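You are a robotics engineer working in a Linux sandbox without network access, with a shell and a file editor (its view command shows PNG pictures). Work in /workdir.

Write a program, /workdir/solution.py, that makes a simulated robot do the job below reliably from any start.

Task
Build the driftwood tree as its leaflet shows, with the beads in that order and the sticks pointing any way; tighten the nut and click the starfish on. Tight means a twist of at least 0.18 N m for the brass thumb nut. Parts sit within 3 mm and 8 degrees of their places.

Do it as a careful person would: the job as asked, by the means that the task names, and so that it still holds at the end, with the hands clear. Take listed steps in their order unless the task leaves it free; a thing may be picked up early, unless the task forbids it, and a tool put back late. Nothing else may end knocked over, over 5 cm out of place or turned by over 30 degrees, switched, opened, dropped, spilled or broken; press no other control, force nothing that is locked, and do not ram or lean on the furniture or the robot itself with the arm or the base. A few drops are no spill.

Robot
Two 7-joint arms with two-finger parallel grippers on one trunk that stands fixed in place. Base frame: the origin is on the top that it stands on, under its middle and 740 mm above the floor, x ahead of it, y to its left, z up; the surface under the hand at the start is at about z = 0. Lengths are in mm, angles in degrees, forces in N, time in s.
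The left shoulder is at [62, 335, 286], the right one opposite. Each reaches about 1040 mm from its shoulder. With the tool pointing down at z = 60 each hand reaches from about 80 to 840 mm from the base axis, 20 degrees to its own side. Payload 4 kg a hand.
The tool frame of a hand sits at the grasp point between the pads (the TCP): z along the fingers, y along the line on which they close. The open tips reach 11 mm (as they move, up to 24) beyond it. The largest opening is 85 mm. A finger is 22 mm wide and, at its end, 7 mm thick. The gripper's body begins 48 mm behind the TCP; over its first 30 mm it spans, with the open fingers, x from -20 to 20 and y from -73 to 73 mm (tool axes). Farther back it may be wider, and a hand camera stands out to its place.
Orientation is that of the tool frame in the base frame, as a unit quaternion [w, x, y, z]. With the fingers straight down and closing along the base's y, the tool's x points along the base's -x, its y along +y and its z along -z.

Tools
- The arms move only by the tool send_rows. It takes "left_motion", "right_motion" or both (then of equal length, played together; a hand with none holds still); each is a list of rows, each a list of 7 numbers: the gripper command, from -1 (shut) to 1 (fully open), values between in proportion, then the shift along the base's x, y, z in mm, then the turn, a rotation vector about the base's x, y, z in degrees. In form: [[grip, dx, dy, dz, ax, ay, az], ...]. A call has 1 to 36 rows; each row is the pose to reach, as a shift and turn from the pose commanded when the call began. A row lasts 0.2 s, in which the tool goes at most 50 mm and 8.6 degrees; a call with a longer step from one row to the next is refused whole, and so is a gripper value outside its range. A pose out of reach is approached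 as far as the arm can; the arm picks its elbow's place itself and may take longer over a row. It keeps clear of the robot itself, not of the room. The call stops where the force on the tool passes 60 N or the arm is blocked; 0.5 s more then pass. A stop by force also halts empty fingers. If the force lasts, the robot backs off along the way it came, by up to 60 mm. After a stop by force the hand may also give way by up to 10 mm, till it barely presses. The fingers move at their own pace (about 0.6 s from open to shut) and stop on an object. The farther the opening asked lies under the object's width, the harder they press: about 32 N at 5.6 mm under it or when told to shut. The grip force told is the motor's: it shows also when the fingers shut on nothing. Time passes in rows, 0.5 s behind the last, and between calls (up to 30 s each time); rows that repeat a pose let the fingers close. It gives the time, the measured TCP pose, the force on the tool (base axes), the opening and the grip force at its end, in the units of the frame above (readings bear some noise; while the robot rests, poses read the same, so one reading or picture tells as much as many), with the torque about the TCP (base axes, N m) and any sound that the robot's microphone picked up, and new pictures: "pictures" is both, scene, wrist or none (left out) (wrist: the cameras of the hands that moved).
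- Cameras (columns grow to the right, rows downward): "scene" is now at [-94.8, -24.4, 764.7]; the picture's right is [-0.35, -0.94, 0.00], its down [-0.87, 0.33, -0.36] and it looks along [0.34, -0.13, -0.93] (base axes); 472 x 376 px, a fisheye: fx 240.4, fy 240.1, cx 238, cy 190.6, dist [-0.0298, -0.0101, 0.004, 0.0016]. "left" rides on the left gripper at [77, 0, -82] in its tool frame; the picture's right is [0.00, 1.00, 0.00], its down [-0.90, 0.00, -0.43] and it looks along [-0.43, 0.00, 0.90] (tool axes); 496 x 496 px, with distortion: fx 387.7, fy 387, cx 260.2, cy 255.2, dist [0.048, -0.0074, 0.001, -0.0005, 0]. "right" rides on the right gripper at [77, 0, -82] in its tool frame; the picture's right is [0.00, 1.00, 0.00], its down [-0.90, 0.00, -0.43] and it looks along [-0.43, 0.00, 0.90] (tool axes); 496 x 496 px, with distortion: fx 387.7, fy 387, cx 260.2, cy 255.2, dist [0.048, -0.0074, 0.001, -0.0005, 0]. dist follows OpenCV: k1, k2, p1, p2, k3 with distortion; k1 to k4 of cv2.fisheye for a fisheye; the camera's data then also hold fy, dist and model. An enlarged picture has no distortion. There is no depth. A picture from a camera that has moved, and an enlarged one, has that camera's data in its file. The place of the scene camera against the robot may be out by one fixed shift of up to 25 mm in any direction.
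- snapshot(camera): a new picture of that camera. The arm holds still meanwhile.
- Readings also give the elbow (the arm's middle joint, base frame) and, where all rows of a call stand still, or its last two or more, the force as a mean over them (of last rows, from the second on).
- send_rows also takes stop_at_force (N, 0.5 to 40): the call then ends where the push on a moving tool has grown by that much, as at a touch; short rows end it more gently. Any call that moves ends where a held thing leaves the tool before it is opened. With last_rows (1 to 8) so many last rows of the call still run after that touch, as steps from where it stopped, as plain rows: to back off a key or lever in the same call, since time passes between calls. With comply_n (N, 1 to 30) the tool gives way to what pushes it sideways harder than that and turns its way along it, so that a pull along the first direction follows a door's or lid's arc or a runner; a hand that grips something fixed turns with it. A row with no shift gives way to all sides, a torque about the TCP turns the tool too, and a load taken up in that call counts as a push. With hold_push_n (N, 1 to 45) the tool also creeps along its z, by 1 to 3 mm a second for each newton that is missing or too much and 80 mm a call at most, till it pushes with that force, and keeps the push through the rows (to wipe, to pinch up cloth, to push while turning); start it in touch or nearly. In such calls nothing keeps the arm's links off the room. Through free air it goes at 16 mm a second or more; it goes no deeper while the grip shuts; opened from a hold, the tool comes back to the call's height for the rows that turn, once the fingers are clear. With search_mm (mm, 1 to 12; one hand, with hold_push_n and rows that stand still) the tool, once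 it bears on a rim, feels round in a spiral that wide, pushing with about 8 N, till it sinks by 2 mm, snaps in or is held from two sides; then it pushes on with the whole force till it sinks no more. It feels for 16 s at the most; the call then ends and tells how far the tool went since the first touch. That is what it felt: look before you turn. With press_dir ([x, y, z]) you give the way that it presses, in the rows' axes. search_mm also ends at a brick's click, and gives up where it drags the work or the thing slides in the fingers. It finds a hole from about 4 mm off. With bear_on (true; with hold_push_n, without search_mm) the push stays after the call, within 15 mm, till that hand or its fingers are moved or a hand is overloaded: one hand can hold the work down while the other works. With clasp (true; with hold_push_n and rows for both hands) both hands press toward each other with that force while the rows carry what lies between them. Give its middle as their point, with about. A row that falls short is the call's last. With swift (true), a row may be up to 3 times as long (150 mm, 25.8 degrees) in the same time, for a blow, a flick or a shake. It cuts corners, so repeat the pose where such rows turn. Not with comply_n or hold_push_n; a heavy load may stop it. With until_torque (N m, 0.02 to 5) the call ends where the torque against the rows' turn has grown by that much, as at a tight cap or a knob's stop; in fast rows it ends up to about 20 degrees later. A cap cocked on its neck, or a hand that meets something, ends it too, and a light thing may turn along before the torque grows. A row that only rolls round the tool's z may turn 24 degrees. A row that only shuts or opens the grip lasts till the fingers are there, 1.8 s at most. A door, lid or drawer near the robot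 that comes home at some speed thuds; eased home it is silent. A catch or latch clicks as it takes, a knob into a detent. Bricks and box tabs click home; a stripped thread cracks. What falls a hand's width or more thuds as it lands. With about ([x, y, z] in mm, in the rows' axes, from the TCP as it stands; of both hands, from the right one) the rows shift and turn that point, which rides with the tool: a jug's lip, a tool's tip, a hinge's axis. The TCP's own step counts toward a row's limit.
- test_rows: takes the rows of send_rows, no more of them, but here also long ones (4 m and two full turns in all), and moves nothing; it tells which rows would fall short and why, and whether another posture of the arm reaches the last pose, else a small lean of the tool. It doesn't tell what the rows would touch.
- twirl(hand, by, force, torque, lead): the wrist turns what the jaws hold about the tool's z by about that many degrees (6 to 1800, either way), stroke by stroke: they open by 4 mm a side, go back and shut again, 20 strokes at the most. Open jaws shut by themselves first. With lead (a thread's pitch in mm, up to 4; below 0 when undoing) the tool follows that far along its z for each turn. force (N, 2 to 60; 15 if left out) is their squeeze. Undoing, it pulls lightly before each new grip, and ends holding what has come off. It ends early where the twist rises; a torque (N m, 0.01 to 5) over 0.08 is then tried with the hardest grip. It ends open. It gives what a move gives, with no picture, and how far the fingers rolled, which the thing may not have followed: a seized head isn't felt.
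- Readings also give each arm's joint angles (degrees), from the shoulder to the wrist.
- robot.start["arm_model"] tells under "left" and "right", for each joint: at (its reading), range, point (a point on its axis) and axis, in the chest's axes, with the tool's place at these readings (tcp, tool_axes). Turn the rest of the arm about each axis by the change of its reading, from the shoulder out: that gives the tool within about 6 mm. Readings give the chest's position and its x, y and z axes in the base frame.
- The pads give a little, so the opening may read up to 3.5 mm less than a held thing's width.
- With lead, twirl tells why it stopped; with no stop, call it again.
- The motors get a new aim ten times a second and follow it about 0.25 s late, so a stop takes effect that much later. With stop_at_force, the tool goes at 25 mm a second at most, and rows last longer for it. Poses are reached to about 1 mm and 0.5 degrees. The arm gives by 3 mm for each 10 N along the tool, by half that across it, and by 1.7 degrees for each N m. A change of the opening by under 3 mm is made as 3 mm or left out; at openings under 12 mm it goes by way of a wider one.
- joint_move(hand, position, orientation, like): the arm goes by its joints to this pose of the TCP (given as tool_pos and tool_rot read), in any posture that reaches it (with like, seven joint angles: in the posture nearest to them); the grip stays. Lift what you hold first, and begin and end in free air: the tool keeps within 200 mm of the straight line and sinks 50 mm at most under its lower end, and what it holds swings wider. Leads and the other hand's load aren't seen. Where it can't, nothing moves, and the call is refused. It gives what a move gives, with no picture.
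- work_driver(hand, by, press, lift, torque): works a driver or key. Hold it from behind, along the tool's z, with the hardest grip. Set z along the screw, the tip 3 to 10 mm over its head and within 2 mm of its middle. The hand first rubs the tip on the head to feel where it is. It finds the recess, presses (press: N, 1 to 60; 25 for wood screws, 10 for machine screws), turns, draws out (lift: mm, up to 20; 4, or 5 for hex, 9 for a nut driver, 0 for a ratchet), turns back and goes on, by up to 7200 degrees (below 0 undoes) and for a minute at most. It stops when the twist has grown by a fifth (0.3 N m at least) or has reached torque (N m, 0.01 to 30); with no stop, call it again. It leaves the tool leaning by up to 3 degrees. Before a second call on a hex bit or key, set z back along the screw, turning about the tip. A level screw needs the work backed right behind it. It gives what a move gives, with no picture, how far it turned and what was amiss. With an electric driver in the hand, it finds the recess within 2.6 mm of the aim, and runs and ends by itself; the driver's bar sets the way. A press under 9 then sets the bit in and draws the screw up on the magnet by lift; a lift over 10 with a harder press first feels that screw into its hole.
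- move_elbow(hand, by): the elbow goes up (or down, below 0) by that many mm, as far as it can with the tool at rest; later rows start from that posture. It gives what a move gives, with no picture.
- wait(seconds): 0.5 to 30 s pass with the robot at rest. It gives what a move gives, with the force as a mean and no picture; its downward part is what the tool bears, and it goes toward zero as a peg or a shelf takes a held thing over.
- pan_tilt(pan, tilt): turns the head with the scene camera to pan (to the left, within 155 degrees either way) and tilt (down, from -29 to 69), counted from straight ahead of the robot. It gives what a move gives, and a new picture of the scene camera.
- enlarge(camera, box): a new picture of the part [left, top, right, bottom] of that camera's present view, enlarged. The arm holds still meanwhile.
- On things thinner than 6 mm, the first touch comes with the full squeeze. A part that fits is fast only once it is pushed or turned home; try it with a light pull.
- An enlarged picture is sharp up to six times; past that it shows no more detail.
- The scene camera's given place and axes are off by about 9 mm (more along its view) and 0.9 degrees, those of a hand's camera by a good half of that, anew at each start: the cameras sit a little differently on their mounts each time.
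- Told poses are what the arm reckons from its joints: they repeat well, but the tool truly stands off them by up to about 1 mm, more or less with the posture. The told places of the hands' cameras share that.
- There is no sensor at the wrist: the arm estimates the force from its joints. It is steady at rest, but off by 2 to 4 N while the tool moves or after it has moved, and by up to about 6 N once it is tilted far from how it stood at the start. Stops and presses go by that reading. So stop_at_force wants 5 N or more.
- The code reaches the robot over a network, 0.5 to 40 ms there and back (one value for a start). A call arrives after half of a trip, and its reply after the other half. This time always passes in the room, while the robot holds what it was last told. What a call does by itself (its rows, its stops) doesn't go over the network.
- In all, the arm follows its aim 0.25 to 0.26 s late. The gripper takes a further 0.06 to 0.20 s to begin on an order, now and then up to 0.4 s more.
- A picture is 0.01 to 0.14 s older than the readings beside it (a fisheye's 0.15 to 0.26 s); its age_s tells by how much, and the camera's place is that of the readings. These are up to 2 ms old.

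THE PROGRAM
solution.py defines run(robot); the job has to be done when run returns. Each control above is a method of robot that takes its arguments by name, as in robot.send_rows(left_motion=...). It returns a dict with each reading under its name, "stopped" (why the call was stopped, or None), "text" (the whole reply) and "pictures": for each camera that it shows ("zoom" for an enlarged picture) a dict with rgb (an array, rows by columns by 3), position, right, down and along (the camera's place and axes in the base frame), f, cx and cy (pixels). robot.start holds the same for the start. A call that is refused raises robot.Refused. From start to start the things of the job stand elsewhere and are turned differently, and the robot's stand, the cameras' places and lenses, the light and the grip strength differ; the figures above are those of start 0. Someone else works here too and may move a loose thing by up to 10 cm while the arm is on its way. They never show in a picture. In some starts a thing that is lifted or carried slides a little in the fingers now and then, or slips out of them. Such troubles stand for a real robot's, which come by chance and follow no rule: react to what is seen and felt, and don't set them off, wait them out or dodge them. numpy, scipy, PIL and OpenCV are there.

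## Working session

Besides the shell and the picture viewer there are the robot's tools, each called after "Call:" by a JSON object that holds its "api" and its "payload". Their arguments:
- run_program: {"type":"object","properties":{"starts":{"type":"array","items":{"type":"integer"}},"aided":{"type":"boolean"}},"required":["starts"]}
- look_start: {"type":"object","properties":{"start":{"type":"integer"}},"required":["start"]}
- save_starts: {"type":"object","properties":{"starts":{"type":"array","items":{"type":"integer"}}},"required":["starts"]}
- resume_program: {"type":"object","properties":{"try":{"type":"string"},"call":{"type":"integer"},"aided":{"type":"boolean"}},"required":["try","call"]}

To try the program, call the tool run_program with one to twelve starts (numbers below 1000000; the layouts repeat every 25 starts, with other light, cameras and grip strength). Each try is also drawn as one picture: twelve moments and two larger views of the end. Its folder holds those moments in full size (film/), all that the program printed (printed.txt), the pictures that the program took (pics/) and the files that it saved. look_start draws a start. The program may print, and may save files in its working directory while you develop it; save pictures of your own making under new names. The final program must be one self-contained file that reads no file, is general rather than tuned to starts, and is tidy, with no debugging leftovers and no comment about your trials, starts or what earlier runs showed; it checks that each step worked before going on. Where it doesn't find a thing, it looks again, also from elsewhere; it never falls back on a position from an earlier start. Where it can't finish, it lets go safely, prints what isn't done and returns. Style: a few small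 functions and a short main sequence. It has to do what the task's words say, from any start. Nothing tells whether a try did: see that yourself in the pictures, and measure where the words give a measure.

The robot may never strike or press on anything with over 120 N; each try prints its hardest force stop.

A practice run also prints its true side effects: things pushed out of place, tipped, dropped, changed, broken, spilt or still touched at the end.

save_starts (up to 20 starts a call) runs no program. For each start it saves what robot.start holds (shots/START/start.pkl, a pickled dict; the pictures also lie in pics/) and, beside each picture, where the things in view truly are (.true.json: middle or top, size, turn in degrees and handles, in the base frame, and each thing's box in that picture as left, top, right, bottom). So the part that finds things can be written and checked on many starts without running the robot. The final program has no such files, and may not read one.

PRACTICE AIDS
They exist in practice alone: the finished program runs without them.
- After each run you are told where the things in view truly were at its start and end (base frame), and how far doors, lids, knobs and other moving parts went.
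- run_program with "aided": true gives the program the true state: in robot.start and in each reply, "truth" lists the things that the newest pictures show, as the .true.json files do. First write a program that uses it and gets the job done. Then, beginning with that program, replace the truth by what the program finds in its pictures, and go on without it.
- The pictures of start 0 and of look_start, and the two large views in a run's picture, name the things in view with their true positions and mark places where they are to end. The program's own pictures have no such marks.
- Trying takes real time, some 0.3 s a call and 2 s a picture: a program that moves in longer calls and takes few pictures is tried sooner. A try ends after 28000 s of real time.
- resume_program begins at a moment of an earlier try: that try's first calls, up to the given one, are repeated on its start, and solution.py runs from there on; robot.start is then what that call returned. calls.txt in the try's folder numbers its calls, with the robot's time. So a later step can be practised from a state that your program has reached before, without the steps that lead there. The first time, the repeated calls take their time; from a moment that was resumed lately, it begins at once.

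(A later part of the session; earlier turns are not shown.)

```bash
cd /workdir; cat dev/src/d_table.py dev/src/e_plan.py dev/src/f_hand.py
```

```text
# ---------------------------------------------------------------- finding the larger things

MAP_MIDDLE, MAP_HALF, MAP_STEP = np.array([400.0, -100.0]), 840, 3
MAP_CELLS = 2 * MAP_HALF // MAP_STEP + 1


def map_cells(xy):
    return np.clip(np.rint((xy - MAP_MIDDLE + MAP_HALF) / MAP_STEP), 0, MAP_CELLS - 1).astype(np.int32)


def map_mask(outline):
    return cv2.fillConvexPoly(np.zeros((MAP_CELLS,) * 2, np.uint8), map_cells(outline)[:, ::-1].copy(), 1) > 0


def overlay(views, z):
    return [Patch(view, at_height(MAP_MIDDLE, z), MAP_HALF, MAP_STEP) for view in views]


def match_shape(patch, layer, headings, shape):
    """Score and place of the best fit; shape(along, across) gives the masks inside and outside."""
    offsets, fits = patch.offsets(250), []
    for heading in headings:
        xy, score = patch.peak(template_score(layer, *shape(offsets @ unit(heading), offsets @ unit(heading + 90))))
        fits.append((score, Place(xy, heading)))
    return max(fits, key=lambda fit: fit[0])


def find_foot(views):
    def square(along, across):
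        out = np.maximum(abs(along), abs(across)) - FOOT_SIDE / 2
        return (out < 0) & (out > -35), (out > 3) & (out < 25)

    patches = overlay(views, FOOT_TOP)
    stone = sum(p.like(STONE, 0.15) for p in patches) / np.maximum(sum(p.seen for p in patches), 1)
    table = np.any([p.like(TABLE, 0.12) for p in patches], axis=0)
    score, place = match_shape(patches[0], np.where(table, 0, 0.5 + stone / 2), range(0, 90, 6), square)
    return place if score > 0.5 else None


def map_table(views):
    """Two masks of the map's cells: the table top, and what on it is covered in every view."""
    bare = ndimage.binary_opening(np.any([p.like(TABLE, 0.13) for p in overlay(views, 0)], axis=0), np.ones((3, 3)))
    labels, _ = ndimage.label(bare)
    largest = np.uint8(labels == 1 + np.argmax(np.bincount(labels.ravel())[1:]))
    top = cv2.fillConvexPoly(largest, cv2.convexHull(cv2.findNonZero(largest)), 1) > 0
    return top, ndimage.binary_opening(top & ~bare, np.ones((4, 4)))


def find_leaflets(views, covered):
    """The places of the leaflets that stand like tents at the back of the table."""
    def front_edge(along, across):
        out = np.maximum(-along, abs(across) - LEAFLET_WIDTH / 2)
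        return (out < 0) & (along < 50), (out > 0) & (out < 20) & (along < 50)

    patch, rest, places = overlay(views[:1], 0)[0], np.uint8(covered), []
    while True:
        score, edge = match_shape(patch, rest, range(-30, 31, 2), front_edge)
        if score < 0.6:
            return places
        places.append(Place(edge.xy + unit(edge.heading) * (LEAFLET_DEPTH / 2 - 4), edge.heading))
        rest[map_mask(corners(*places[-1], 2 * LEAFLET_DEPTH, LEAFLET_WIDTH))] = 0


# ---------------------------------------------------------------- planning

SHOULDER, UPPER_ARM, FOREARM, HAND_LENGTH, ARM_RADIUS = np.array([62.0, 335.0, 286.0]), 421, 314, 310, 55
CAMERA_PLACE, CAMERA_AXES = np.array([77, 0, -82]), np.array([[0, 1, 0], [-0.903, 0, -0.43], [-0.43, 0, 0.903]])
JOINT_SIGNS = {1: np.array([-1, 1, 1, 1, 1, 1, 1]), -1: np.array([1, 1, -1, 1, -1, 1, -1])}
JOINT_LIMITS = np.array([175, 126, 175, 145, 130, 117, 175])
SWIVELS = np.arange(-75, 76, 15)
BOWS = np.random.default_rng(0).normal(size=(300, 7)) * np.outer(np.linspace(0, 1, 300), [1, 1, 1, 1, 0, 1, 0])
TRAVEL = 360     # height of the TCP on the way from one place to another
THREAD_TILT = 50  # so the rod passes the camera, which then looks down through a held part's hole
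Posture = namedtuple("Posture", "position axes joints")
Stance = namedtuple("Stance", "cost hand heading tilt position top")


def normalise(vectors):
    return vectors / np.linalg.norm(vectors, axis=-1, keepdims=True)


def ball_joint(rotation):
    """The three angles of a shoulder or wrist that give a rotation."""
    return np.degrees([np.arctan2(rotation[..., 1, 2], rotation[..., 0, 2]),
                       np.arccos(np.clip(rotation[..., 2, 2], -1, 1)),
                       np.arctan2(rotation[..., 2, 1], -rotation[..., 2, 0])])


def solve_arm(side, wrist, axes, swivel):
    """Joint angles for places of the wrist, tool axes and swivels of the elbow from on top."""
    shoulder, swivel = SHOULDER * [1, side, 1], np.radians(swivel)[..., None]
    span, way = apart(wrist, shoulder)[..., None], normalise(wrist - shoulder)
    high = normalise(UP - way[..., 2:] * way)
    out = high * np.cos(swivel) + np.cross(way, high) * np.sin(swivel)
    ahead = np.clip((UPPER_ARM ** 2 - FOREARM ** 2 + span ** 2) / (2 * span * UPPER_ARM), -1, 1)
    upper, hinge = way * ahead + out * np.sqrt(1 - ahead ** 2), np.cross(out, way)
    fore = normalise(wrist - shoulder - UPPER_ARM * upper)
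    upper_axes, fore_axes = (np.stack([np.cross(hinge, link), hinge, link], axis=-1) for link in (upper, fore))
    pan, lean, roll = ball_joint(upper_axes)
    back, bend = abs(pan) + abs(roll) > 180, np.degrees(np.arccos(np.clip((upper * fore).sum(axis=-1), -1, 1)))
    joints = [wrap(pan + 180 * back), np.where(back, -lean, lean), wrap(roll + 180 * back), bend,
              *ball_joint(np.swapaxes(fore_axes, -1, -2) @ axes * [-1, -1, 1])]
    return np.stack(joints, axis=-1) * JOINT_SIGNS[side]


def follow_arm(side, joints):
    """For joint angles: the TCP, the tool's axes and points along the arm."""
    links = [turn(axis, angle) for axis, angle in zip("zyzyzyz", np.moveaxis(joints * JOINT_SIGNS[side], -1, 0))]
    upper = links[0] @ links[1] @ links[2]
    fore = upper @ links[3]
    axes = fore @ links[4] @ links[5] @ links[6] * [-1, -1, 1]
    shoulder = SHOULDER * [1, side, 1]
    elbow = shoulder + UPPER_ARM * upper[..., 2]
    wrist = elbow + FOREARM * fore[..., 2]
    arm = [elbow + (end - elbow) * share for end, shares in ((wrist, (0, 0.25, 0.5, 0.75)), (shoulder, (0.2, 0.35)))
           for share in shares]
    return wrist + HAND_LENGTH * axes[..., 2], axes, np.stack(arm, axis=-2)


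def joint_margin(joints):
    """Degrees to spare before a limit, a straight elbow or a straight wrist."""
    spare = (JOINT_LIMITS - abs(joints)).min(axis=-1)
    return np.minimum.reduce([spare, joints[..., 3] - 15, joints[..., 5] - 10])


def hand_spheres(opening):
    """The hand as spheres in the tool frame: rows of x, y, z and radius."""
    half, tip = opening / 2, finger_reach(opening)
    left = np.array([[6, half + 4, tip - 5, 5], [-6, half + 4, tip - 5, 5], [4, half + 6, tip - 20, 8],
                     [-4, half + 6, tip - 20, 8], [0, half + 10, -16, 13], [0, 0.4 * half + 32, -52, 23],
                     [0, 22, -75, 25], [-40, 3, -95, 21], [82, 18, -97, 24], [45, 12, -150, 42]])
    middle = [[0, 0, -105, 42]] + [[0, 0, z, 49] for z in (-160, -210, -260, -310)]
    return np.vstack([left, left * [1, -1, 1, 1], middle])


class Block:
    """Something in the way: an outline or a mask of the map's cells, up to a height."""

    def __init__(self, shape, top):
        mask = shape if shape.dtype == bool else map_mask(shape)
        self.top, self.distance = top, MAP_STEP * cv2.distanceTransform(np.uint8(~mask), cv2.DIST_L2, 5).clip(0, 999)


def post(xy, radius, top):
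    return Block(xy + radius * unit(np.arange(0, 360, 15)), top)


ROBOT = [post((-10, 0), 55, 900), post(SHOULDER[:2], 55, 400), post(SHOULDER[:2] * [1, -1], 55, 400)]
TABLE_TOP = Block(np.ones((MAP_CELLS,) * 2, bool), 30)
OTHER_ARM = {side: post(SHOULDER[:2] * [1, -side], 75, 800) for side in (1, -1)}


def clearance(blocks, centres, radii):
    """The least gap between the blocks and spheres listed along the last axis."""
    cells = map_cells(centres[..., :2])
    gaps = [np.hypot(b.distance[cells[..., 0], cells[..., 1]], np.maximum(centres[..., 2] - b.top, 0)) for b in blocks]
    return (np.min(gaps, axis=0) - radii).min(axis=-1)


def penalty(spare, scale):
    return np.where(spare > 0, np.exp(-np.maximum(spare, 0) / scale), np.inf)


def grasp_point(part, tilt):
    """Where the middle of a held part's underside is in the tool frame; the fingers just clear the table."""
    off_middle = 11 * tilt / THREAD_TILT
    lift = (3.5 if part is NUT else 1.2) + (11 - off_middle) * np.sin(np.radians(tilt))
    return np.array([-off_middle, 0, finger_reach(part.width - 2)]) - lift * (UP @ attitude(0, tilt))


def spine(part, middle, headings):
    """Points along a level part, at places and headings."""
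    along = unit(headings)[..., None, :] * np.linspace(-0.5, 0.5, 11)[:, None] * (part.length - part.width)
    return middle[..., None, :] + along @ np.eye(2, 3)


def room_for(blocks, part, middle, headings):
    return clearance(blocks, spine(part, middle, headings), part.width / 2 + 3)


def hand_gap(blocks, spheres, places, axes):
    return clearance(blocks, places[..., None, :] + spheres[:, :3] @ np.swapaxes(axes, -1, -2), spheres[:, 3])


def find_stance(hand, blocks, target, headings, tilt, point=np.zeros(3), opening=85, bias=0):
    """The easiest posture in which a point of the tool comes straight down on a target."""
    headings, blocks = np.asarray(headings, float), blocks + [OTHER_ARM[hand.side]]
    axes = attitude(headings, tilt)
    position = target - axes @ point
    places = np.linspace(np.maximum(position, [-np.inf, -np.inf, TRAVEL]), position, 6)
    joints = solve_arm(hand.side, (places - HAND_LENGTH * axes[..., 2])[:, :, None], axes[:, None], SWIVELS)
    gap = hand_gap(blocks, hand_spheres(opening), places, axes).min(axis=0)
    bias = bias + np.minimum(2 * penalty(gap, 8) + 0.3 * penalty(gap, 30), 10 + 10 * penalty(gap + 8, 4)) + sum(
        2 * (abs(wrap(headings - old.heading)) < 40) * (apart(position, old.position) < 40) for old in hand.shunned)
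    cost = (bias[:, None] + penalty(joint_margin(joints).min(axis=0), 12) + (SWIVELS / 150) ** 2
            + penalty(60 - abs(np.diff(joints[..., 3:], axis=0)).max(axis=(0, -1)), 12)
            + penalty(clearance(blocks, follow_arm(hand.side, joints)[2], ARM_RADIUS).min(axis=0), 30)
            + abs(joints[0] - hand.joints)[..., 3:].max(axis=-1) / 500)
    best, swivel = np.unravel_index(np.argmin(cost), cost.shape)
    top = Posture(places[0, best], axes[best], joints[0, best, swivel])
    return Stance(cost[best, swivel], hand, headings[best], tilt, position[best], top)


def hopping_way(hand, blocks, goal):
    """Postures on the way to a goal: all joints turn evenly, some in a bow that keeps hand and load clear."""
    spheres = hand_spheres(hand.opening)
    if hand.load:
        part, tilt, point, _ = hand.load
        load = point + spine(part, np.zeros(3), 0) @ attitude(0, tilt)
        spheres = np.vstack([spheres, np.c_[load, np.full(len(load), part.width)]])
    share, blocks = np.linspace(0, 1, 15)[1:-1, None], blocks + [OTHER_ARM[hand.side], TABLE_TOP]
    for bows in (20 * BOWS, 45 * BOWS, 80 * BOWS):
        joints = hand.joints + share * (goal.joints - hand.joints) + np.sin(np.pi * share) * bows[:, None]
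        places, axes, arm = follow_arm(hand.side, joints)
        gap = np.minimum(hand_gap(blocks, spheres, places, axes), clearance(blocks, arm, ARM_RADIUS - 15))
        cost = (penalty(gap, 25) + penalty(joint_margin(joints), 4)).sum(axis=1) + apart(bows, 0) / 100
        if cost.min() < np.inf:
            best = np.argmin(cost)
            return [Posture(*posture) for posture in zip(places[best], axes[best], joints[best])]
    raise Setback("the arm finds no free way")


# ---------------------------------------------------------------- the hands

class Hand:
    """One arm with its gripper and camera."""

    def __init__(self, robot, name):
        self.robot, self.name, self.side = robot, name, 1 if name == "left" else -1
        self.tint, self.mount = TABLE, np.zeros(6)
        self.grip, self.load, self.parked, self.shunned = 1.0, None, False, []
        self.heard = ""
        self.note(robot.start)

    def note(self, reply):
        w, x, y, z = reply[self.name + "_tool_rot"]
        self.axes = Rotation.from_quat([x, y, z, w]).as_matrix()
        self.position, self.joints, self.force, self.opening = (
            np.array(reply[f"{self.name}_{key}"], float)
            for key in ("tool_pos", "joint angles", "wrist_force", "gripper_width"))
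        self.aim = self.position, self.axes
        self.heard += str(reply.get("heard", ""))

    def do(self, control, **arguments):
        try:
            reply = getattr(self.robot, control)(**arguments)
        except self.robot.Refused as refusal:
            raise Setback(f"{control} was refused: {refusal}") from None
        self.note(reply)
        if self.load and self.opening < self.load.part.width - 8:
            self.load = None
            raise Setback("it slipped out of the fingers")
        return reply

    def send(self, steps, **options):
        return self.do("send_rows", **{self.name + "_motion": [[self.grip, *map(float, s)] for s in steps]}, **options)

    def line_to(self, position, axes):
        way = np.r_[position - self.aim[0], Rotation.from_matrix(axes @ self.aim[1].T).as_rotvec(degrees=True)]
        count = 1 + int(max(np.linalg.norm(way[:3]) / 30, np.linalg.norm(way[3:]) / 7))
        return np.outer(np.arange(1, count + 1) / count, way)

    def arrive(self, reply, position, axes):
        if reply["stopped"] or apart(position, self.position) > 5:
            raise Setback(f"the {self.name} arm did not get through ({reply['stopped'] or 'out of reach'})")
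        self.aim = position, axes

    def move(self, position, axes=None):
        """Goes straight to a pose through free air."""
        axes = self.aim[1] if axes is None else axes
        self.arrive(self.send(self.line_to(position, axes)), position, axes)

    def lower(self, position, force):
        """Goes down to a place, unless a force stops it twice; tells how far above the place it ends."""
        axes = self.aim[1]
        for _ in range(2):
            if not self.send(self.line_to(position, axes), stop_at_force=force)["stopped"]:
                self.aim = position, axes
                break
        return self.position[2] - position[2]

    def set_opening(self, width):
        self.grip, aim = float(min(width / 42.5 - 1, 1)), self.aim
        self.send(np.zeros((1, 6)))
        self.aim = aim

    def let_go(self, play):
        self.load = None
        self.set_opening(self.opening + 2 + play)

    def twirl(self, angle, torque):
        """Turns the nut between the fingers; tells why that ended early, if it did."""
        reason = self.do("twirl", hand=self.name, by=angle, lead=0.5, torque=torque)["stopped"] or ""
        self.grip = float(self.opening / 42.5 - 1)
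        if "nothing" in reason:
            raise Setback("the fingers did not close on the nut")
        return reason

    def rise(self):
        if self.position[2] < TRAVEL - 10:
            self.move(at_height(self.aim[0], TRAVEL))

    def hop(self, posture):
        position, axes, joints = posture
        quaternion = np.roll(Rotation.from_matrix(axes).as_quat(), 1)
        self.arrive(self.do("joint_move", hand=self.name, position=position.tolist(),
                            orientation=quaternion.tolist(), like=joints.tolist()), position, axes)

    def swing(self, goal, blocks):
        """Goes by the joints, at travel height, to a posture; in short hops with a load, or where it must."""
        self.rise()
        if not self.load:
            with suppress(Setback):
                return self.hop(goal)
        for posture in hopping_way(self, blocks, goal):
            if abs(posture.joints - self.joints).max() > 25:
                self.hop(posture)
        self.hop(goal)

    def look(self, centre=None, half=0):
        """A view from here; with a centre, one enlarged to about half mm round it."""
        if centre is None:
            return self.view(self.robot.snapshot(camera=self.name)["pictures"][self.name])
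        lens, origin = self.robot.start["pictures"][self.name], self.position + self.axes @ CAMERA_PLACE
        whole = self.view({**lens, "position": origin, **dict(zip(("right", "down", "along"), CAMERA_AXES @ self.axes.T))})
        size = np.clip(half * lens["f"] / apart(centre, origin), 42, 240)
        middle = np.clip(whole.pixel(centre), size, len(lens["rgb"]) - 1 - size)
        box = [int(edge) for edge in (*(middle - size), *(middle + size))]
        return self.view(self.robot.enlarge(camera=self.name, box=box)["pictures"]["zoom"])

    def view(self, picture):
        return View(picture, (self.position, self.axes), self.opening, self.tint, self.mount)
```

```bash
cd /workdir; cat dev/src/g_bench.py dev/src/h_steps.py dev/src/z_run.py dev/wrap.py
```

```text
# ---------------------------------------------------------------- the bench

ORDER = [part for pair in zip(STICKS, BEADS + [NUT]) for part in pair] + [STAR]
LOOKOUTS = np.array([[230, 330], [200, 120], [430, 70], [430, 320], [380, 560]])
ROUND = np.arange(0, 360, 15)
Load = namedtuple("Load", "part tilt point skew")  # skew: the hand's heading less the part's


def outline(part, place):
    return Block(corners(*place, part.length, part.width), part.height)


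class Bench:
    """The two hands, and what is known of the things on the table."""

    def __init__(self, robot):
        self.hands = [Hand(robot, "left"), Hand(robot, "right")]
        self.dice = np.random.default_rng(0)
        self.fitted, self.loose, self.foot = {}, {}, None
        self.views, self.scenery, self.edge, self.stance = [], ROBOT, None, None

    def park(self, hand):
        if not hand.parked:
            rest = find_stance(hand, ROBOT, np.array([330, hand.side * 560, 460]), [hand.side * 20], 25)
            hand.swing(rest.top, self.scenery + self.tree())
            hand.parked = True

    def go(self, stance):
        """Takes one hand to the top of a stance, with the other out of its way."""
        if stance.cost == np.inf:
            raise Setback("no arm finds a free way there")
        self.park(self.hands[stance.hand is self.hands[0]])
        self.stance, stance.hand.parked = stance, False
        stance.hand.swing(stance.top, self.scenery + self.tree())
        return stance.hand

    def tour(self, hand, shift):
        """Views straight down from high above a hand's half of the table."""
        if not hand.load:
            hand.set_opening(85)
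        for xy in (LOOKOUTS + shift) * [1, hand.side]:
            stance = find_stance(hand, ROBOT, at_height(xy, 450), hand.side * np.array([-20, 20]), 25, bias=[0, 0.5])
            if stance.cost < np.inf:
                self.views.append((hand, self.go(stance).look()))
        hand.tint = table_tint([view.picture for taker, view in self.views if taker is hand])

    def survey(self):
        """Looks over the table, from other places too while something is missing."""
        self.views = []
        for shift in (0, 1, 1):
            for hand in self.hands:
                self.tour(hand, shift * self.dice.uniform(-60, 80, 2))
            if self.take_stock():
                return
        if not self.foot:
            raise Setback("the stone foot is not in sight")

    def take_stock(self):
        """Places the foot, the loose parts and all else from the views; tells whether nothing is missing."""
        views = [view.adjust(hand.tint, hand.mount) for hand, view in self.views]
        sights = [(apart(place.xy, view.origin[:2]) + 500 * doubt, part, place)
                  for view in views for part, place, doubt in find_parts(view, view.origin[:2], 400, 1.25)]
        found = {}
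        for _, part, place in sorted(sights, key=lambda sight: sight[0]):
            if all(apart(place.xy, other.xy) > 20 for other in found.values()) and part is not SOME_STICK:
                found.setdefault(part, place)
        taken = {*self.fitted, *(hand.load.part for hand in self.hands if hand.load)}
        self.loose.update((part, place) for part, place in found.items() if part not in taken)
        foot = find_foot(views)
        if not (foot and self.foot and apart(foot.xy, self.foot.xy) < 8):
            self.foot = foot
        self.map_scenery(views)
        return bool(self.foot) and {*self.loose, *taken} == set(ORDER)

    def map_scenery(self, views):
        """Takes whatever else covers the table as in the way; the larger, the taller."""
        top, covered = map_table(views)
        slopes = [Block(corners(*leaflet, LEAFLET_DEPTH * (1 - k / 10), LEAFLET_WIDTH), LEAFLET_TOP * (k + 1) / 10)
                  for leaflet in find_leaflets(views, covered) for k in range(10)]
        for known in ROBOT + slopes + self.tree() + [outline(*item) for item in self.loose.items()]:
            covered &= known.distance > (45 if known in ROBOT else 18)
        labels, _ = ndimage.label(covered)
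        large = (np.bincount(labels.ravel()) * MAP_STEP ** 2 > 150 ** 2)[labels]
        self.scenery = ROBOT + slopes + [Block(covered, 90), Block(covered & large, LEAFLET_TOP)]
        self.edge = Block(~top, 0)

    def seat(self):
        """The height at which the next part is to rest."""
        return COLLAR_TOP + sum(part.height for part in self.fitted)

    def tree(self):
        if not self.foot:
            return []
        tops = COLLAR_TOP + np.cumsum([part.height for part in self.fitted])
        return [Block(corners(*self.foot, FOOT_SIDE, FOOT_SIDE), FOOT_TOP), post(self.foot.xy, 14, ROD_TOP)] + [
            Block(corners(self.foot.xy, heading, part.length, part.width + part.length / 8), top)
            for (part, heading), top in zip(self.fitted.items(), tops)]

    def around(self, part, with_tree=True):
        """All that is in the way of handling a part."""
        others = [outline(other, place) for other, place in self.loose.items() if other is not part]
        return self.scenery + others + (self.tree() if with_tree else [])


# ---------------------------------------------------------------- choosing a way

def cheapest(stances):
    return min(stances, key=lambda stance: stance.cost)


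def ready_hold(part):
    """The tilt at which a part is picked for the rod, the tilt there, and its hole's mouth in the tool frame."""
    tilt = 0 if part is NUT else THREAD_TILT
    if part is STAR:
        return tilt, tilt - STAR_LEAN, grasp_point(part, tilt) + STAR_MOUTH @ attitude(0, tilt)
    return tilt, tilt, grasp_point(part, tilt)


def table_stance(hand, blocks, part, place, tilt, bias=0):
    """How a hand best takes a part from a place on the table, or lays it there."""
    headings = np.add(place.heading, [0] if part is STAR else [0, 180] if part in STICKS else ROUND)
    return find_stance(hand, blocks, at_height(place.xy, 0), headings, tilt, grasp_point(part, tilt), part.width + PLAY, bias)


def rod_stance(bench, hand, part):
    """A way onto the rod that leaves room to get at the parts still on the table."""
    blocks, seat = bench.around(part, with_tree=False), at_height(bench.foot.xy, bench.seat())
    bias, spines = penalty(room_for(blocks, part, seat, ROUND), 10), spine(part, seat, ROUND)[..., :2]
    for other, place in bench.loose.items():
        if other is not part:
            bias += np.exp((90 - apart(spines, place.xy).min(axis=1)) / 25)
    return find_stance(hand, blocks, seat, ROUND, *ready_hold(part)[1:], part.width + PLAY, bias)


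def pick_stance(blocks, part, place, onward):
    """The best grip from which the same hand goes on to one of the onward stances."""
    return cheapest(table_stance(s.hand, blocks, part, place, ready_hold(part)[0], s.cost) for s in onward)


def lay_stance(bench, hand):
    """A way to a free spot from which the held part can be taken to the rod."""
    part, tilt, _, skew = hand.load
    blocks, onward = bench.around(part), [rod_stance(bench, h, part) for h in bench.hands]
    spots = np.mgrid[170:580:30, -700:450:30, 0:1].reshape(3, -1).T
    room = room_for(blocks + [bench.edge], part, spots[:, None], ROUND)
    lays = []
    for index in np.argsort(-np.minimum(room, 45) + bench.dice.uniform(0, 25, room.shape), axis=None)[:500]:
        spot, heading = np.unravel_index(index, room.shape)
        place = Place(spots[spot, :2], ROUND[heading])
        bias = penalty(room[spot, heading], 15) + min(pick_stance(blocks, part, place, onward).cost, 50)
        lays.append(table_stance(hand, blocks, part, Place(place.xy, place.heading + skew), tilt, bias))
        if len(lays) > 80 and cheapest(lays).cost < cheapest(onward).cost + 4:
            break
    return cheapest(lays)


# ---------------------------------------------------------------- the steps

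PLAY = 14     # how much wider than a part the fingers come to it and leave it
TWIST = 0.25  # N m; well over what counts as tight, and short of where the fingers slip
HOLE_RINGS, NUT_RINGS = (3.6, 4.6), (3.1, 13.3)


def sight_rod(hand, xy, half):
    view = hand.look(at_height(xy, ROD_TOP), half + 8)
    tip = find_rod_tip(view, xy, half)
    if tip is None:
        raise Setback("the rod's tip is not where it was")
    return view, tip


def circle_rod(bench, hand):
    """Sights of the rod's tip from far and near, on sides as unlike as the hand can reach."""
    xy, sights, bias = bench.foot.xy, [], np.zeros(len(ROUND))
    for aside in (32, -32, 32):
        stance = cheapest(find_stance(hand, bench.scenery, at_height(xy, ROD_TOP + 45), ROUND, tilt,
                                      np.array([0, aside, 0]), bias=bias + tilt / 40) for tilt in (0, 45))
        if stance.cost < 8:
            bias += 4 * np.exp(-(wrap(ROUND - stance.heading) / 70) ** 2)
            sights.append(sight_rod(bench.go(stance), xy, 24))
            hand.move(stance.position)
            sights.append(sight_rod(hand, sights[-1][1], 18))
    return sights


def fit_mount(sights, xy, doubt):
    """The camera's shift and turn under which all sights of the rod's tip agree, and that place near xy."""
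    pixels, usual = [view.pixel(at_height(tip, ROD_TOP - 1)) for view, tip in sights], np.r_[np.zeros(6), xy]

    def misses(guess):
        tip = at_height(guess[6:], ROD_TOP - 1)
        views = [view.adjust(view.tint[:2], guess[:6]) for view, _ in sights]
        off = [(v.pixel(tip) - pixel) * apart(tip, v.origin) / v.picture["f"] for v, pixel in zip(views, pixels)]
        return np.r_[(guess - usual) / [4, 4, 8, 0.5, 0.5, 0.5, doubt, doubt], np.ravel(off) / 0.3]

    solution = least_squares(misses, usual, loss="soft_l1")
    dbg("   mount", solution.x, solution.fun[6:] * 0.3)
    if abs(solution.fun[6:]).max() > 7:
        raise Setback("the sights of the rod's tip disagree")
    return solution.x[:6], solution.x[6:]


def calibrate(bench):
    """Finds how the hand cameras sit; the nearer hand goes first, and places the rod for the other."""
    for hand, doubt in zip(sorted(bench.hands, key=lambda h: -h.side * bench.foot.xy[1]), (20, 1)):
        hand.mount, xy = fit_mount(circle_rod(bench, hand), bench.foot.xy, doubt)
        bench.foot = Place(xy, bench.foot.heading)
    bench.take_stock()


def sight_part(hand, part, place):
    """A part's place from a close look."""
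    finds = find_parts(hand.look(), place.xy, part.length / 2 + 45, 0.7)
    for named, found, _ in finds:
        if (named is part or named is SOME_STICK and part in STICKS) and apart(found.xy, place.xy) < 16:
            swing = wrap(found.heading - place.heading, 180) if part.length > part.width else 0
            if abs(swing) < 12:
                return found.xy, swing
    raise Setback("it is not where it was")


def pick(bench, part, stance):
    hand, place, heading = bench.go(stance), bench.loose[part], stance.heading
    point = grasp_point(part, stance.tilt)
    hand.set_opening(85)
    for height in (150, 45):
        axes = attitude(heading, stance.tilt)
        hand.move(at_height(place.xy, height) - axes @ point, axes)
        xy, swing = sight_part(hand, part, place)
        place, heading = Place(xy, place.heading + swing), heading + swing
    axes = attitude(heading, stance.tilt)
    hand.set_opening(part.width + PLAY)
    hand.move(at_height(place.xy, part.height + 6) - axes @ point, axes)
    if hand.lower(at_height(place.xy, 0) - axes @ point, 8) > 3:
        raise Setback("the fingers met something")
    hand.set_opening(0)
    if abs(hand.opening - part.width + 2) > 5:
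        raise Setback("the fingers did not close on it")
    hand.load = Load(part, stance.tilt, point, heading - place.heading)
    del bench.loose[part]
    hand.rise()


def lay_down(bench, hand):
    part, _, point, skew = hand.load
    stance = lay_stance(bench, hand)
    bench.go(stance).move(stance.position + 25 * UP)
    hand.lower(stance.position, 7)
    hand.let_go(PLAY)
    bench.loose[part] = Place((hand.position + hand.axes @ point)[:2], stance.heading - skew)
    hand.rise()


def fetch(bench, part):
    """Picks a part up ready for the rod; one that lies badly for that is first laid elsewhere."""
    if part not in bench.loose:
        raise Setback("it is not in sight")
    blocks, onward = bench.around(part), [rod_stance(bench, hand, part) for hand in bench.hands]
    stance = pick_stance(blocks, part, bench.loose[part], onward)
    if not stance.cost < cheapest(onward).cost + 3:
        xy, heading = bench.loose[part]
        detour = cheapest(table_stance(hand, blocks, part, Place(xy, heading + skew), tilt)
                          for hand in bench.hands for skew in (0, 180) for tilt in np.linspace(0, THREAD_TILT, 7))
        pick(bench, part, detour)
        lay_down(bench, detour.hand)
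        stance = pick_stance(blocks, part, bench.loose[part], onward)
    pick(bench, part, stance)
    return stance.hand


def find_hole(hand):
    """The mouth of the held part's hole in the tool frame, from a look between the fingers."""
    part, _, point, _ = hand.load
    top = hand.position + hand.axes @ point + (part.height - 0.5) * UP
    hole = find_rings(hand.look(top, 18), top, NUT_RINGS if part is NUT else HOLE_RINGS)
    if hole is None:
        raise Setback("its hole is not in sight between the fingers")
    dbg("   hole off", (hole - top[:2]) @ unit(bearing(hand.axes[:, 1]) - 90), (hole - top[:2]) @ hand.axes[:2, 1])
    return point + at_height(hole - top[:2], 0) @ hand.axes


def locate_rod(bench, stance):
    """Takes a hand beside the rod, and measures where the rod's tip is; a look from the side only checks that."""
    ahead, aside = unit(stance.heading), unit(stance.heading + 90)
    shift = at_height(-36 * ahead - 26 * aside, 15) if stance.tilt >= 0 else at_height(-30 * ahead, 45)
    bench.go(stance).move(stance.position + shift + (ROD_TOP - bench.seat()) * UP)
    tip = sight_rod(stance.hand, bench.foot.xy, 14)[1]
    dbg("   rod off", ahead @ (tip - bench.foot.xy), aside @ (tip - bench.foot.xy))
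    if stance.tilt >= 0 or abs(aside @ (tip - bench.foot.xy)) > 4:
        bench.foot = Place(tip, bench.foot.heading)


def start_on_rod(bench, hand, mouth):
    """Feeds a held part's hole over the rod's tip; gives the TCP's place for the mouth at height 0."""
    bottom = at_height(bench.foot.xy, 0) - hand.aim[1] @ mouth
    for height in (20, 5):
        hand.move(bottom + (ROD_TOP + height) * UP)
    if hand.lower(bottom + (ROD_TOP - 7) * UP, 9) > 3:
        hand.send(np.zeros((1, 6)), hold_push_n=8, search_mm=3, press_dir=[0, 0, -1])
        bottom = at_height(hand.position, bottom[2])
    if hand.position[2] - bottom[2] > ROD_TOP - 4:
        raise Setback("its hole missed the rod")
    return bottom


def thread(bench, part):
    """Takes a part down the rod as far as it slides."""
    hand = fetch(bench, part)
    stance = rod_stance(bench, hand, part)
    locate_rod(bench, stance)
    bottom = start_on_rod(bench, hand, ready_hold(part)[2] if part is STAR else find_hole(hand))
    rest = THREAD_START if part is NUT else bench.seat()
    if hand.position[2] - bottom[2] > rest + 3:
        hand.lower(bottom + (rest + 0.5) * UP, 7 if part is STAR else 12)
    hand.let_go(2 * PLAY)
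    hand.move(hand.aim[0] - (part.height + 10) * hand.axes[:, 2])
    hand.rise()
    if not tops_the_tree(bench, hand, part):
        raise Setback("it is not seen on the tree")
    bench.fitted[part] = stance.heading


def tops_the_tree(bench, hand, part):
    """Whether a hand above the tree sees the part, rather than the one before it, round the rod."""
    top = at_height(bench.foot.xy, STAR_TOP - 27 if part is STAR else bench.seat() + part.height - 1)
    patch = Patch(hand.look(top, 40), top, 12, 0.5)
    tints = patch.sample(patch.tint, top[:2] + np.vstack([radius * RING for radius in range(5, 11)]))
    beneath = [COLLAR, *(other.tint for other in bench.fitted)][-1]
    nearest = np.argmin([apart(tints, tint) for tint in (TABLE, part.tint, beneath, BRASS)], axis=0)
    dbg("   top share", part.name, float(100 * np.mean(nearest == 1)))
    return np.mean(nearest == 1) > (0.55 if part in STICKS else 0.25)


def come_over(bench, height, opening):
    """Brings the handier hand, pointing down, high over the rod to work at a height there."""
    target = at_height(bench.foot.xy, height)
    hand = bench.go(cheapest(find_stance(hand, bench.scenery, target, ROUND, 0) for hand in bench.hands))
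    hand.set_opening(opening)
    return hand


def tighten(bench):
    """Runs the nut down its thread and tightens it."""
    top, height = at_height(bench.foot.xy, bench.seat() + 3), THREAD_START + finger_reach(NUT.width)
    hand = come_over(bench, height, NUT.width + PLAY)
    hand.move(at_height(top[:2] - 50 * unit(bench.stance.heading), height + 60))
    xy = find_rings(hand.look(top, 28), top, NUT_RINGS[1:])
    if xy is None:
        raise Setback("the nut is not in sight on the rod")
    dbg("   nut off", xy - bench.foot.xy)
    bench.foot = Place(xy, bench.foot.heading)
    hand.move(at_height(xy, height + 30))
    for _ in range(8):
        if hand.lower(at_height(xy, height), 9) > 3:
            raise Setback("the fingers met something")
        if "torque asked for" in hand.twirl(720, TWIST):
            break
    else:
        raise Setback("the nut does not come tight")
    hand.twirl(60, TWIST + 0.05)
    hand.rise()


def click_on(bench):
    """Presses the starfish home with the shut fingers, a little harder each time, till it clicks."""
    top = at_height(bench.foot.xy, STAR_TOP + finger_reach(0))
    hand = come_over(bench, top[2], 0)
    hand.move(top + 12 * UP)
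    for force in (18, 26, 34):
        hand.lower(top - 20 * UP, force)
        if any("snap" in listener.heard for listener in bench.hands):
            return hand.rise()
    raise Setback("the starfish does not click")


def fit(bench, part):
    """Puts a part on the tree, and makes the nut and the starfish fast."""
    if part not in bench.fitted:
        thread(bench, part)
    if part is NUT:
        tighten(bench)
    if part is STAR:
        click_on(bench)


def recover(bench, part=None):
    """Gets the hands clear and empty, and finds everything anew, the part in work too."""
    for hand in bench.hands:
        if not hand.load:
            hand.let_go(PLAY)
        hand.rise()
    bench.fitted.pop(part, None)
    bench.loose.pop(part, None)
    bench.survey()
    for hand in bench.hands:
        if hand.load:
            return lay_down(bench, hand)
    if part is STAR or part and part not in bench.loose:
        if tops_the_tree(bench, come_over(bench, STAR_TOP, 85), part):
            bench.fitted[part] = bench.stance.heading
            bench.loose.pop(part, None)


def persist(bench, step, *part):
    """Does a step, and after a setback looks round and tries again another way."""
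    for hand in bench.hands:
        hand.shunned.clear()
    for attempt in range(8):
        try:
            if attempt:
                recover(bench, *part)
            return step(bench, *part)
        except Setback as setback:
            trouble = setback
            if bench.stance:
                bench.stance.hand.shunned.append(bench.stance)
    raise trouble


def withdraw(bench, hand):
    """Leaves a hand empty and out of the way."""
    try:
        hand.rise()
        if hand.load:
            lay_down(bench, hand)
        bench.park(hand)
    except Setback as setback:
        print(f"The {hand.name} hand could not be parked: {setback}.")


def run(robot):
    bench, to_do = Bench(robot), list(ORDER)
    try:
        bench.survey()
        persist(bench, calibrate)
        while to_do:
            persist(bench, fit, to_do[0])
            del to_do[0]
    except Setback as setback:
        print(f"Stopped: {setback}. Not fitted:", ", ".join(part.name for part in to_do))
    for hand in bench.hands:
        withdraw(bench, hand)
    save_state(bench)


# ---- dev wrapper
import pickle as _pk, traceback as _tb, sys as _sys, time as _time
QUIET=globals().get("QUIET",False); _LOG=[]; _OUT=open('dev.txt','w')
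np.set_printoptions(suppress=True,linewidth=300)
def dbg(*a): _OUT.write(' '.join(str(np.round(x,1)) if isinstance(x,(float,np.ndarray)) else str(x) for x in a)+'\n'); _OUT.flush()
_N=[0]
def _chain():
    f=_sys._getframe(2); n=[]
    while f and len(n)<5:
        if f.f_code.co_name not in('do','send','_do','_look','_run','run','<module>','<listcomp>'): n.append(f.f_code.co_name)
        if f.f_code.co_name=='_run': break
        f=f.f_back
    return '<'.join(n)
_do0=Hand.do
def _do(self,control,**k):
    _N[0]+=1; r0=[None]; note=self.note
    def n2(r): r0[0]=r; note(r)
    self.note=n2
    try: return _do0(self,control,**k)
    finally:
        del self.note; r=r0[0]
        if r is None: dbg(_N[0],_chain(),'REFUSED')
        else:
            ex=[l for l in r['text'].split('\n') if not l.startswith(('left_','right_','time','chest','head')) and 'joints allow' not in l]
            dbg(_N[0],self.name[0],_chain(),'t',r['time'],self.position,'w',float(self.opening),'F',self.force,'q',np.round(self.joints).astype(int),' | '.join(ex)[:400])
Hand.do=_do
_look0=Hand.look
def _look(self,*a):
    _N[0]+=1; v=_look0(self,*a)
    _LOG.append(dict(n=_N[0],tag=_chain(),hand=self.name,picture=v.picture,pose=v.pose,opening=v.opening,tint=self.tint,mount=self.mount.copy(),args=a,load=None if self.load is None else (self.load.part.name,self.load.tilt,self.load.point)))
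    return v
Hand.look=_look
_go0=Bench.go
def _go(self,st):
    dbg('   stance',st.hand.name,'cost',float(st.cost),'head',float(st.heading),'tilt',st.tilt,st.position,np.round(st.top.joints).astype(int)); return _go0(self,st)
Bench.go=_go
_init0=Setback.__init__
def _init(self,*a): _init0(self,*a); dbg('   SETBACK',*a); (_N[0]<0 or not QUIET) and print(_N[0],*a)
Setback.__init__=_init
def save_state(b):
    _pk.dump(dict(hands=[(h.tint,h.mount) for h in b.hands],fitted={p.name:v for p,v in b.fitted.items()},loose={p.name:tuple(v) for p,v in b.loose.items()},foot=tuple(b.foot),
       scenery=[(k.distance==0,k.top) for k in b.scenery],edge=b.edge.distance==0),open('state.pkl','wb'))
_real_run=run
def _run(robot):
    try: _real_run(robot)
    except Exception: print(_tb.format_exc()[-250:]); dbg(_tb.format_exc())
    finally: _pk.dump(_LOG,open('log.pkl','wb'))
run=_run
```

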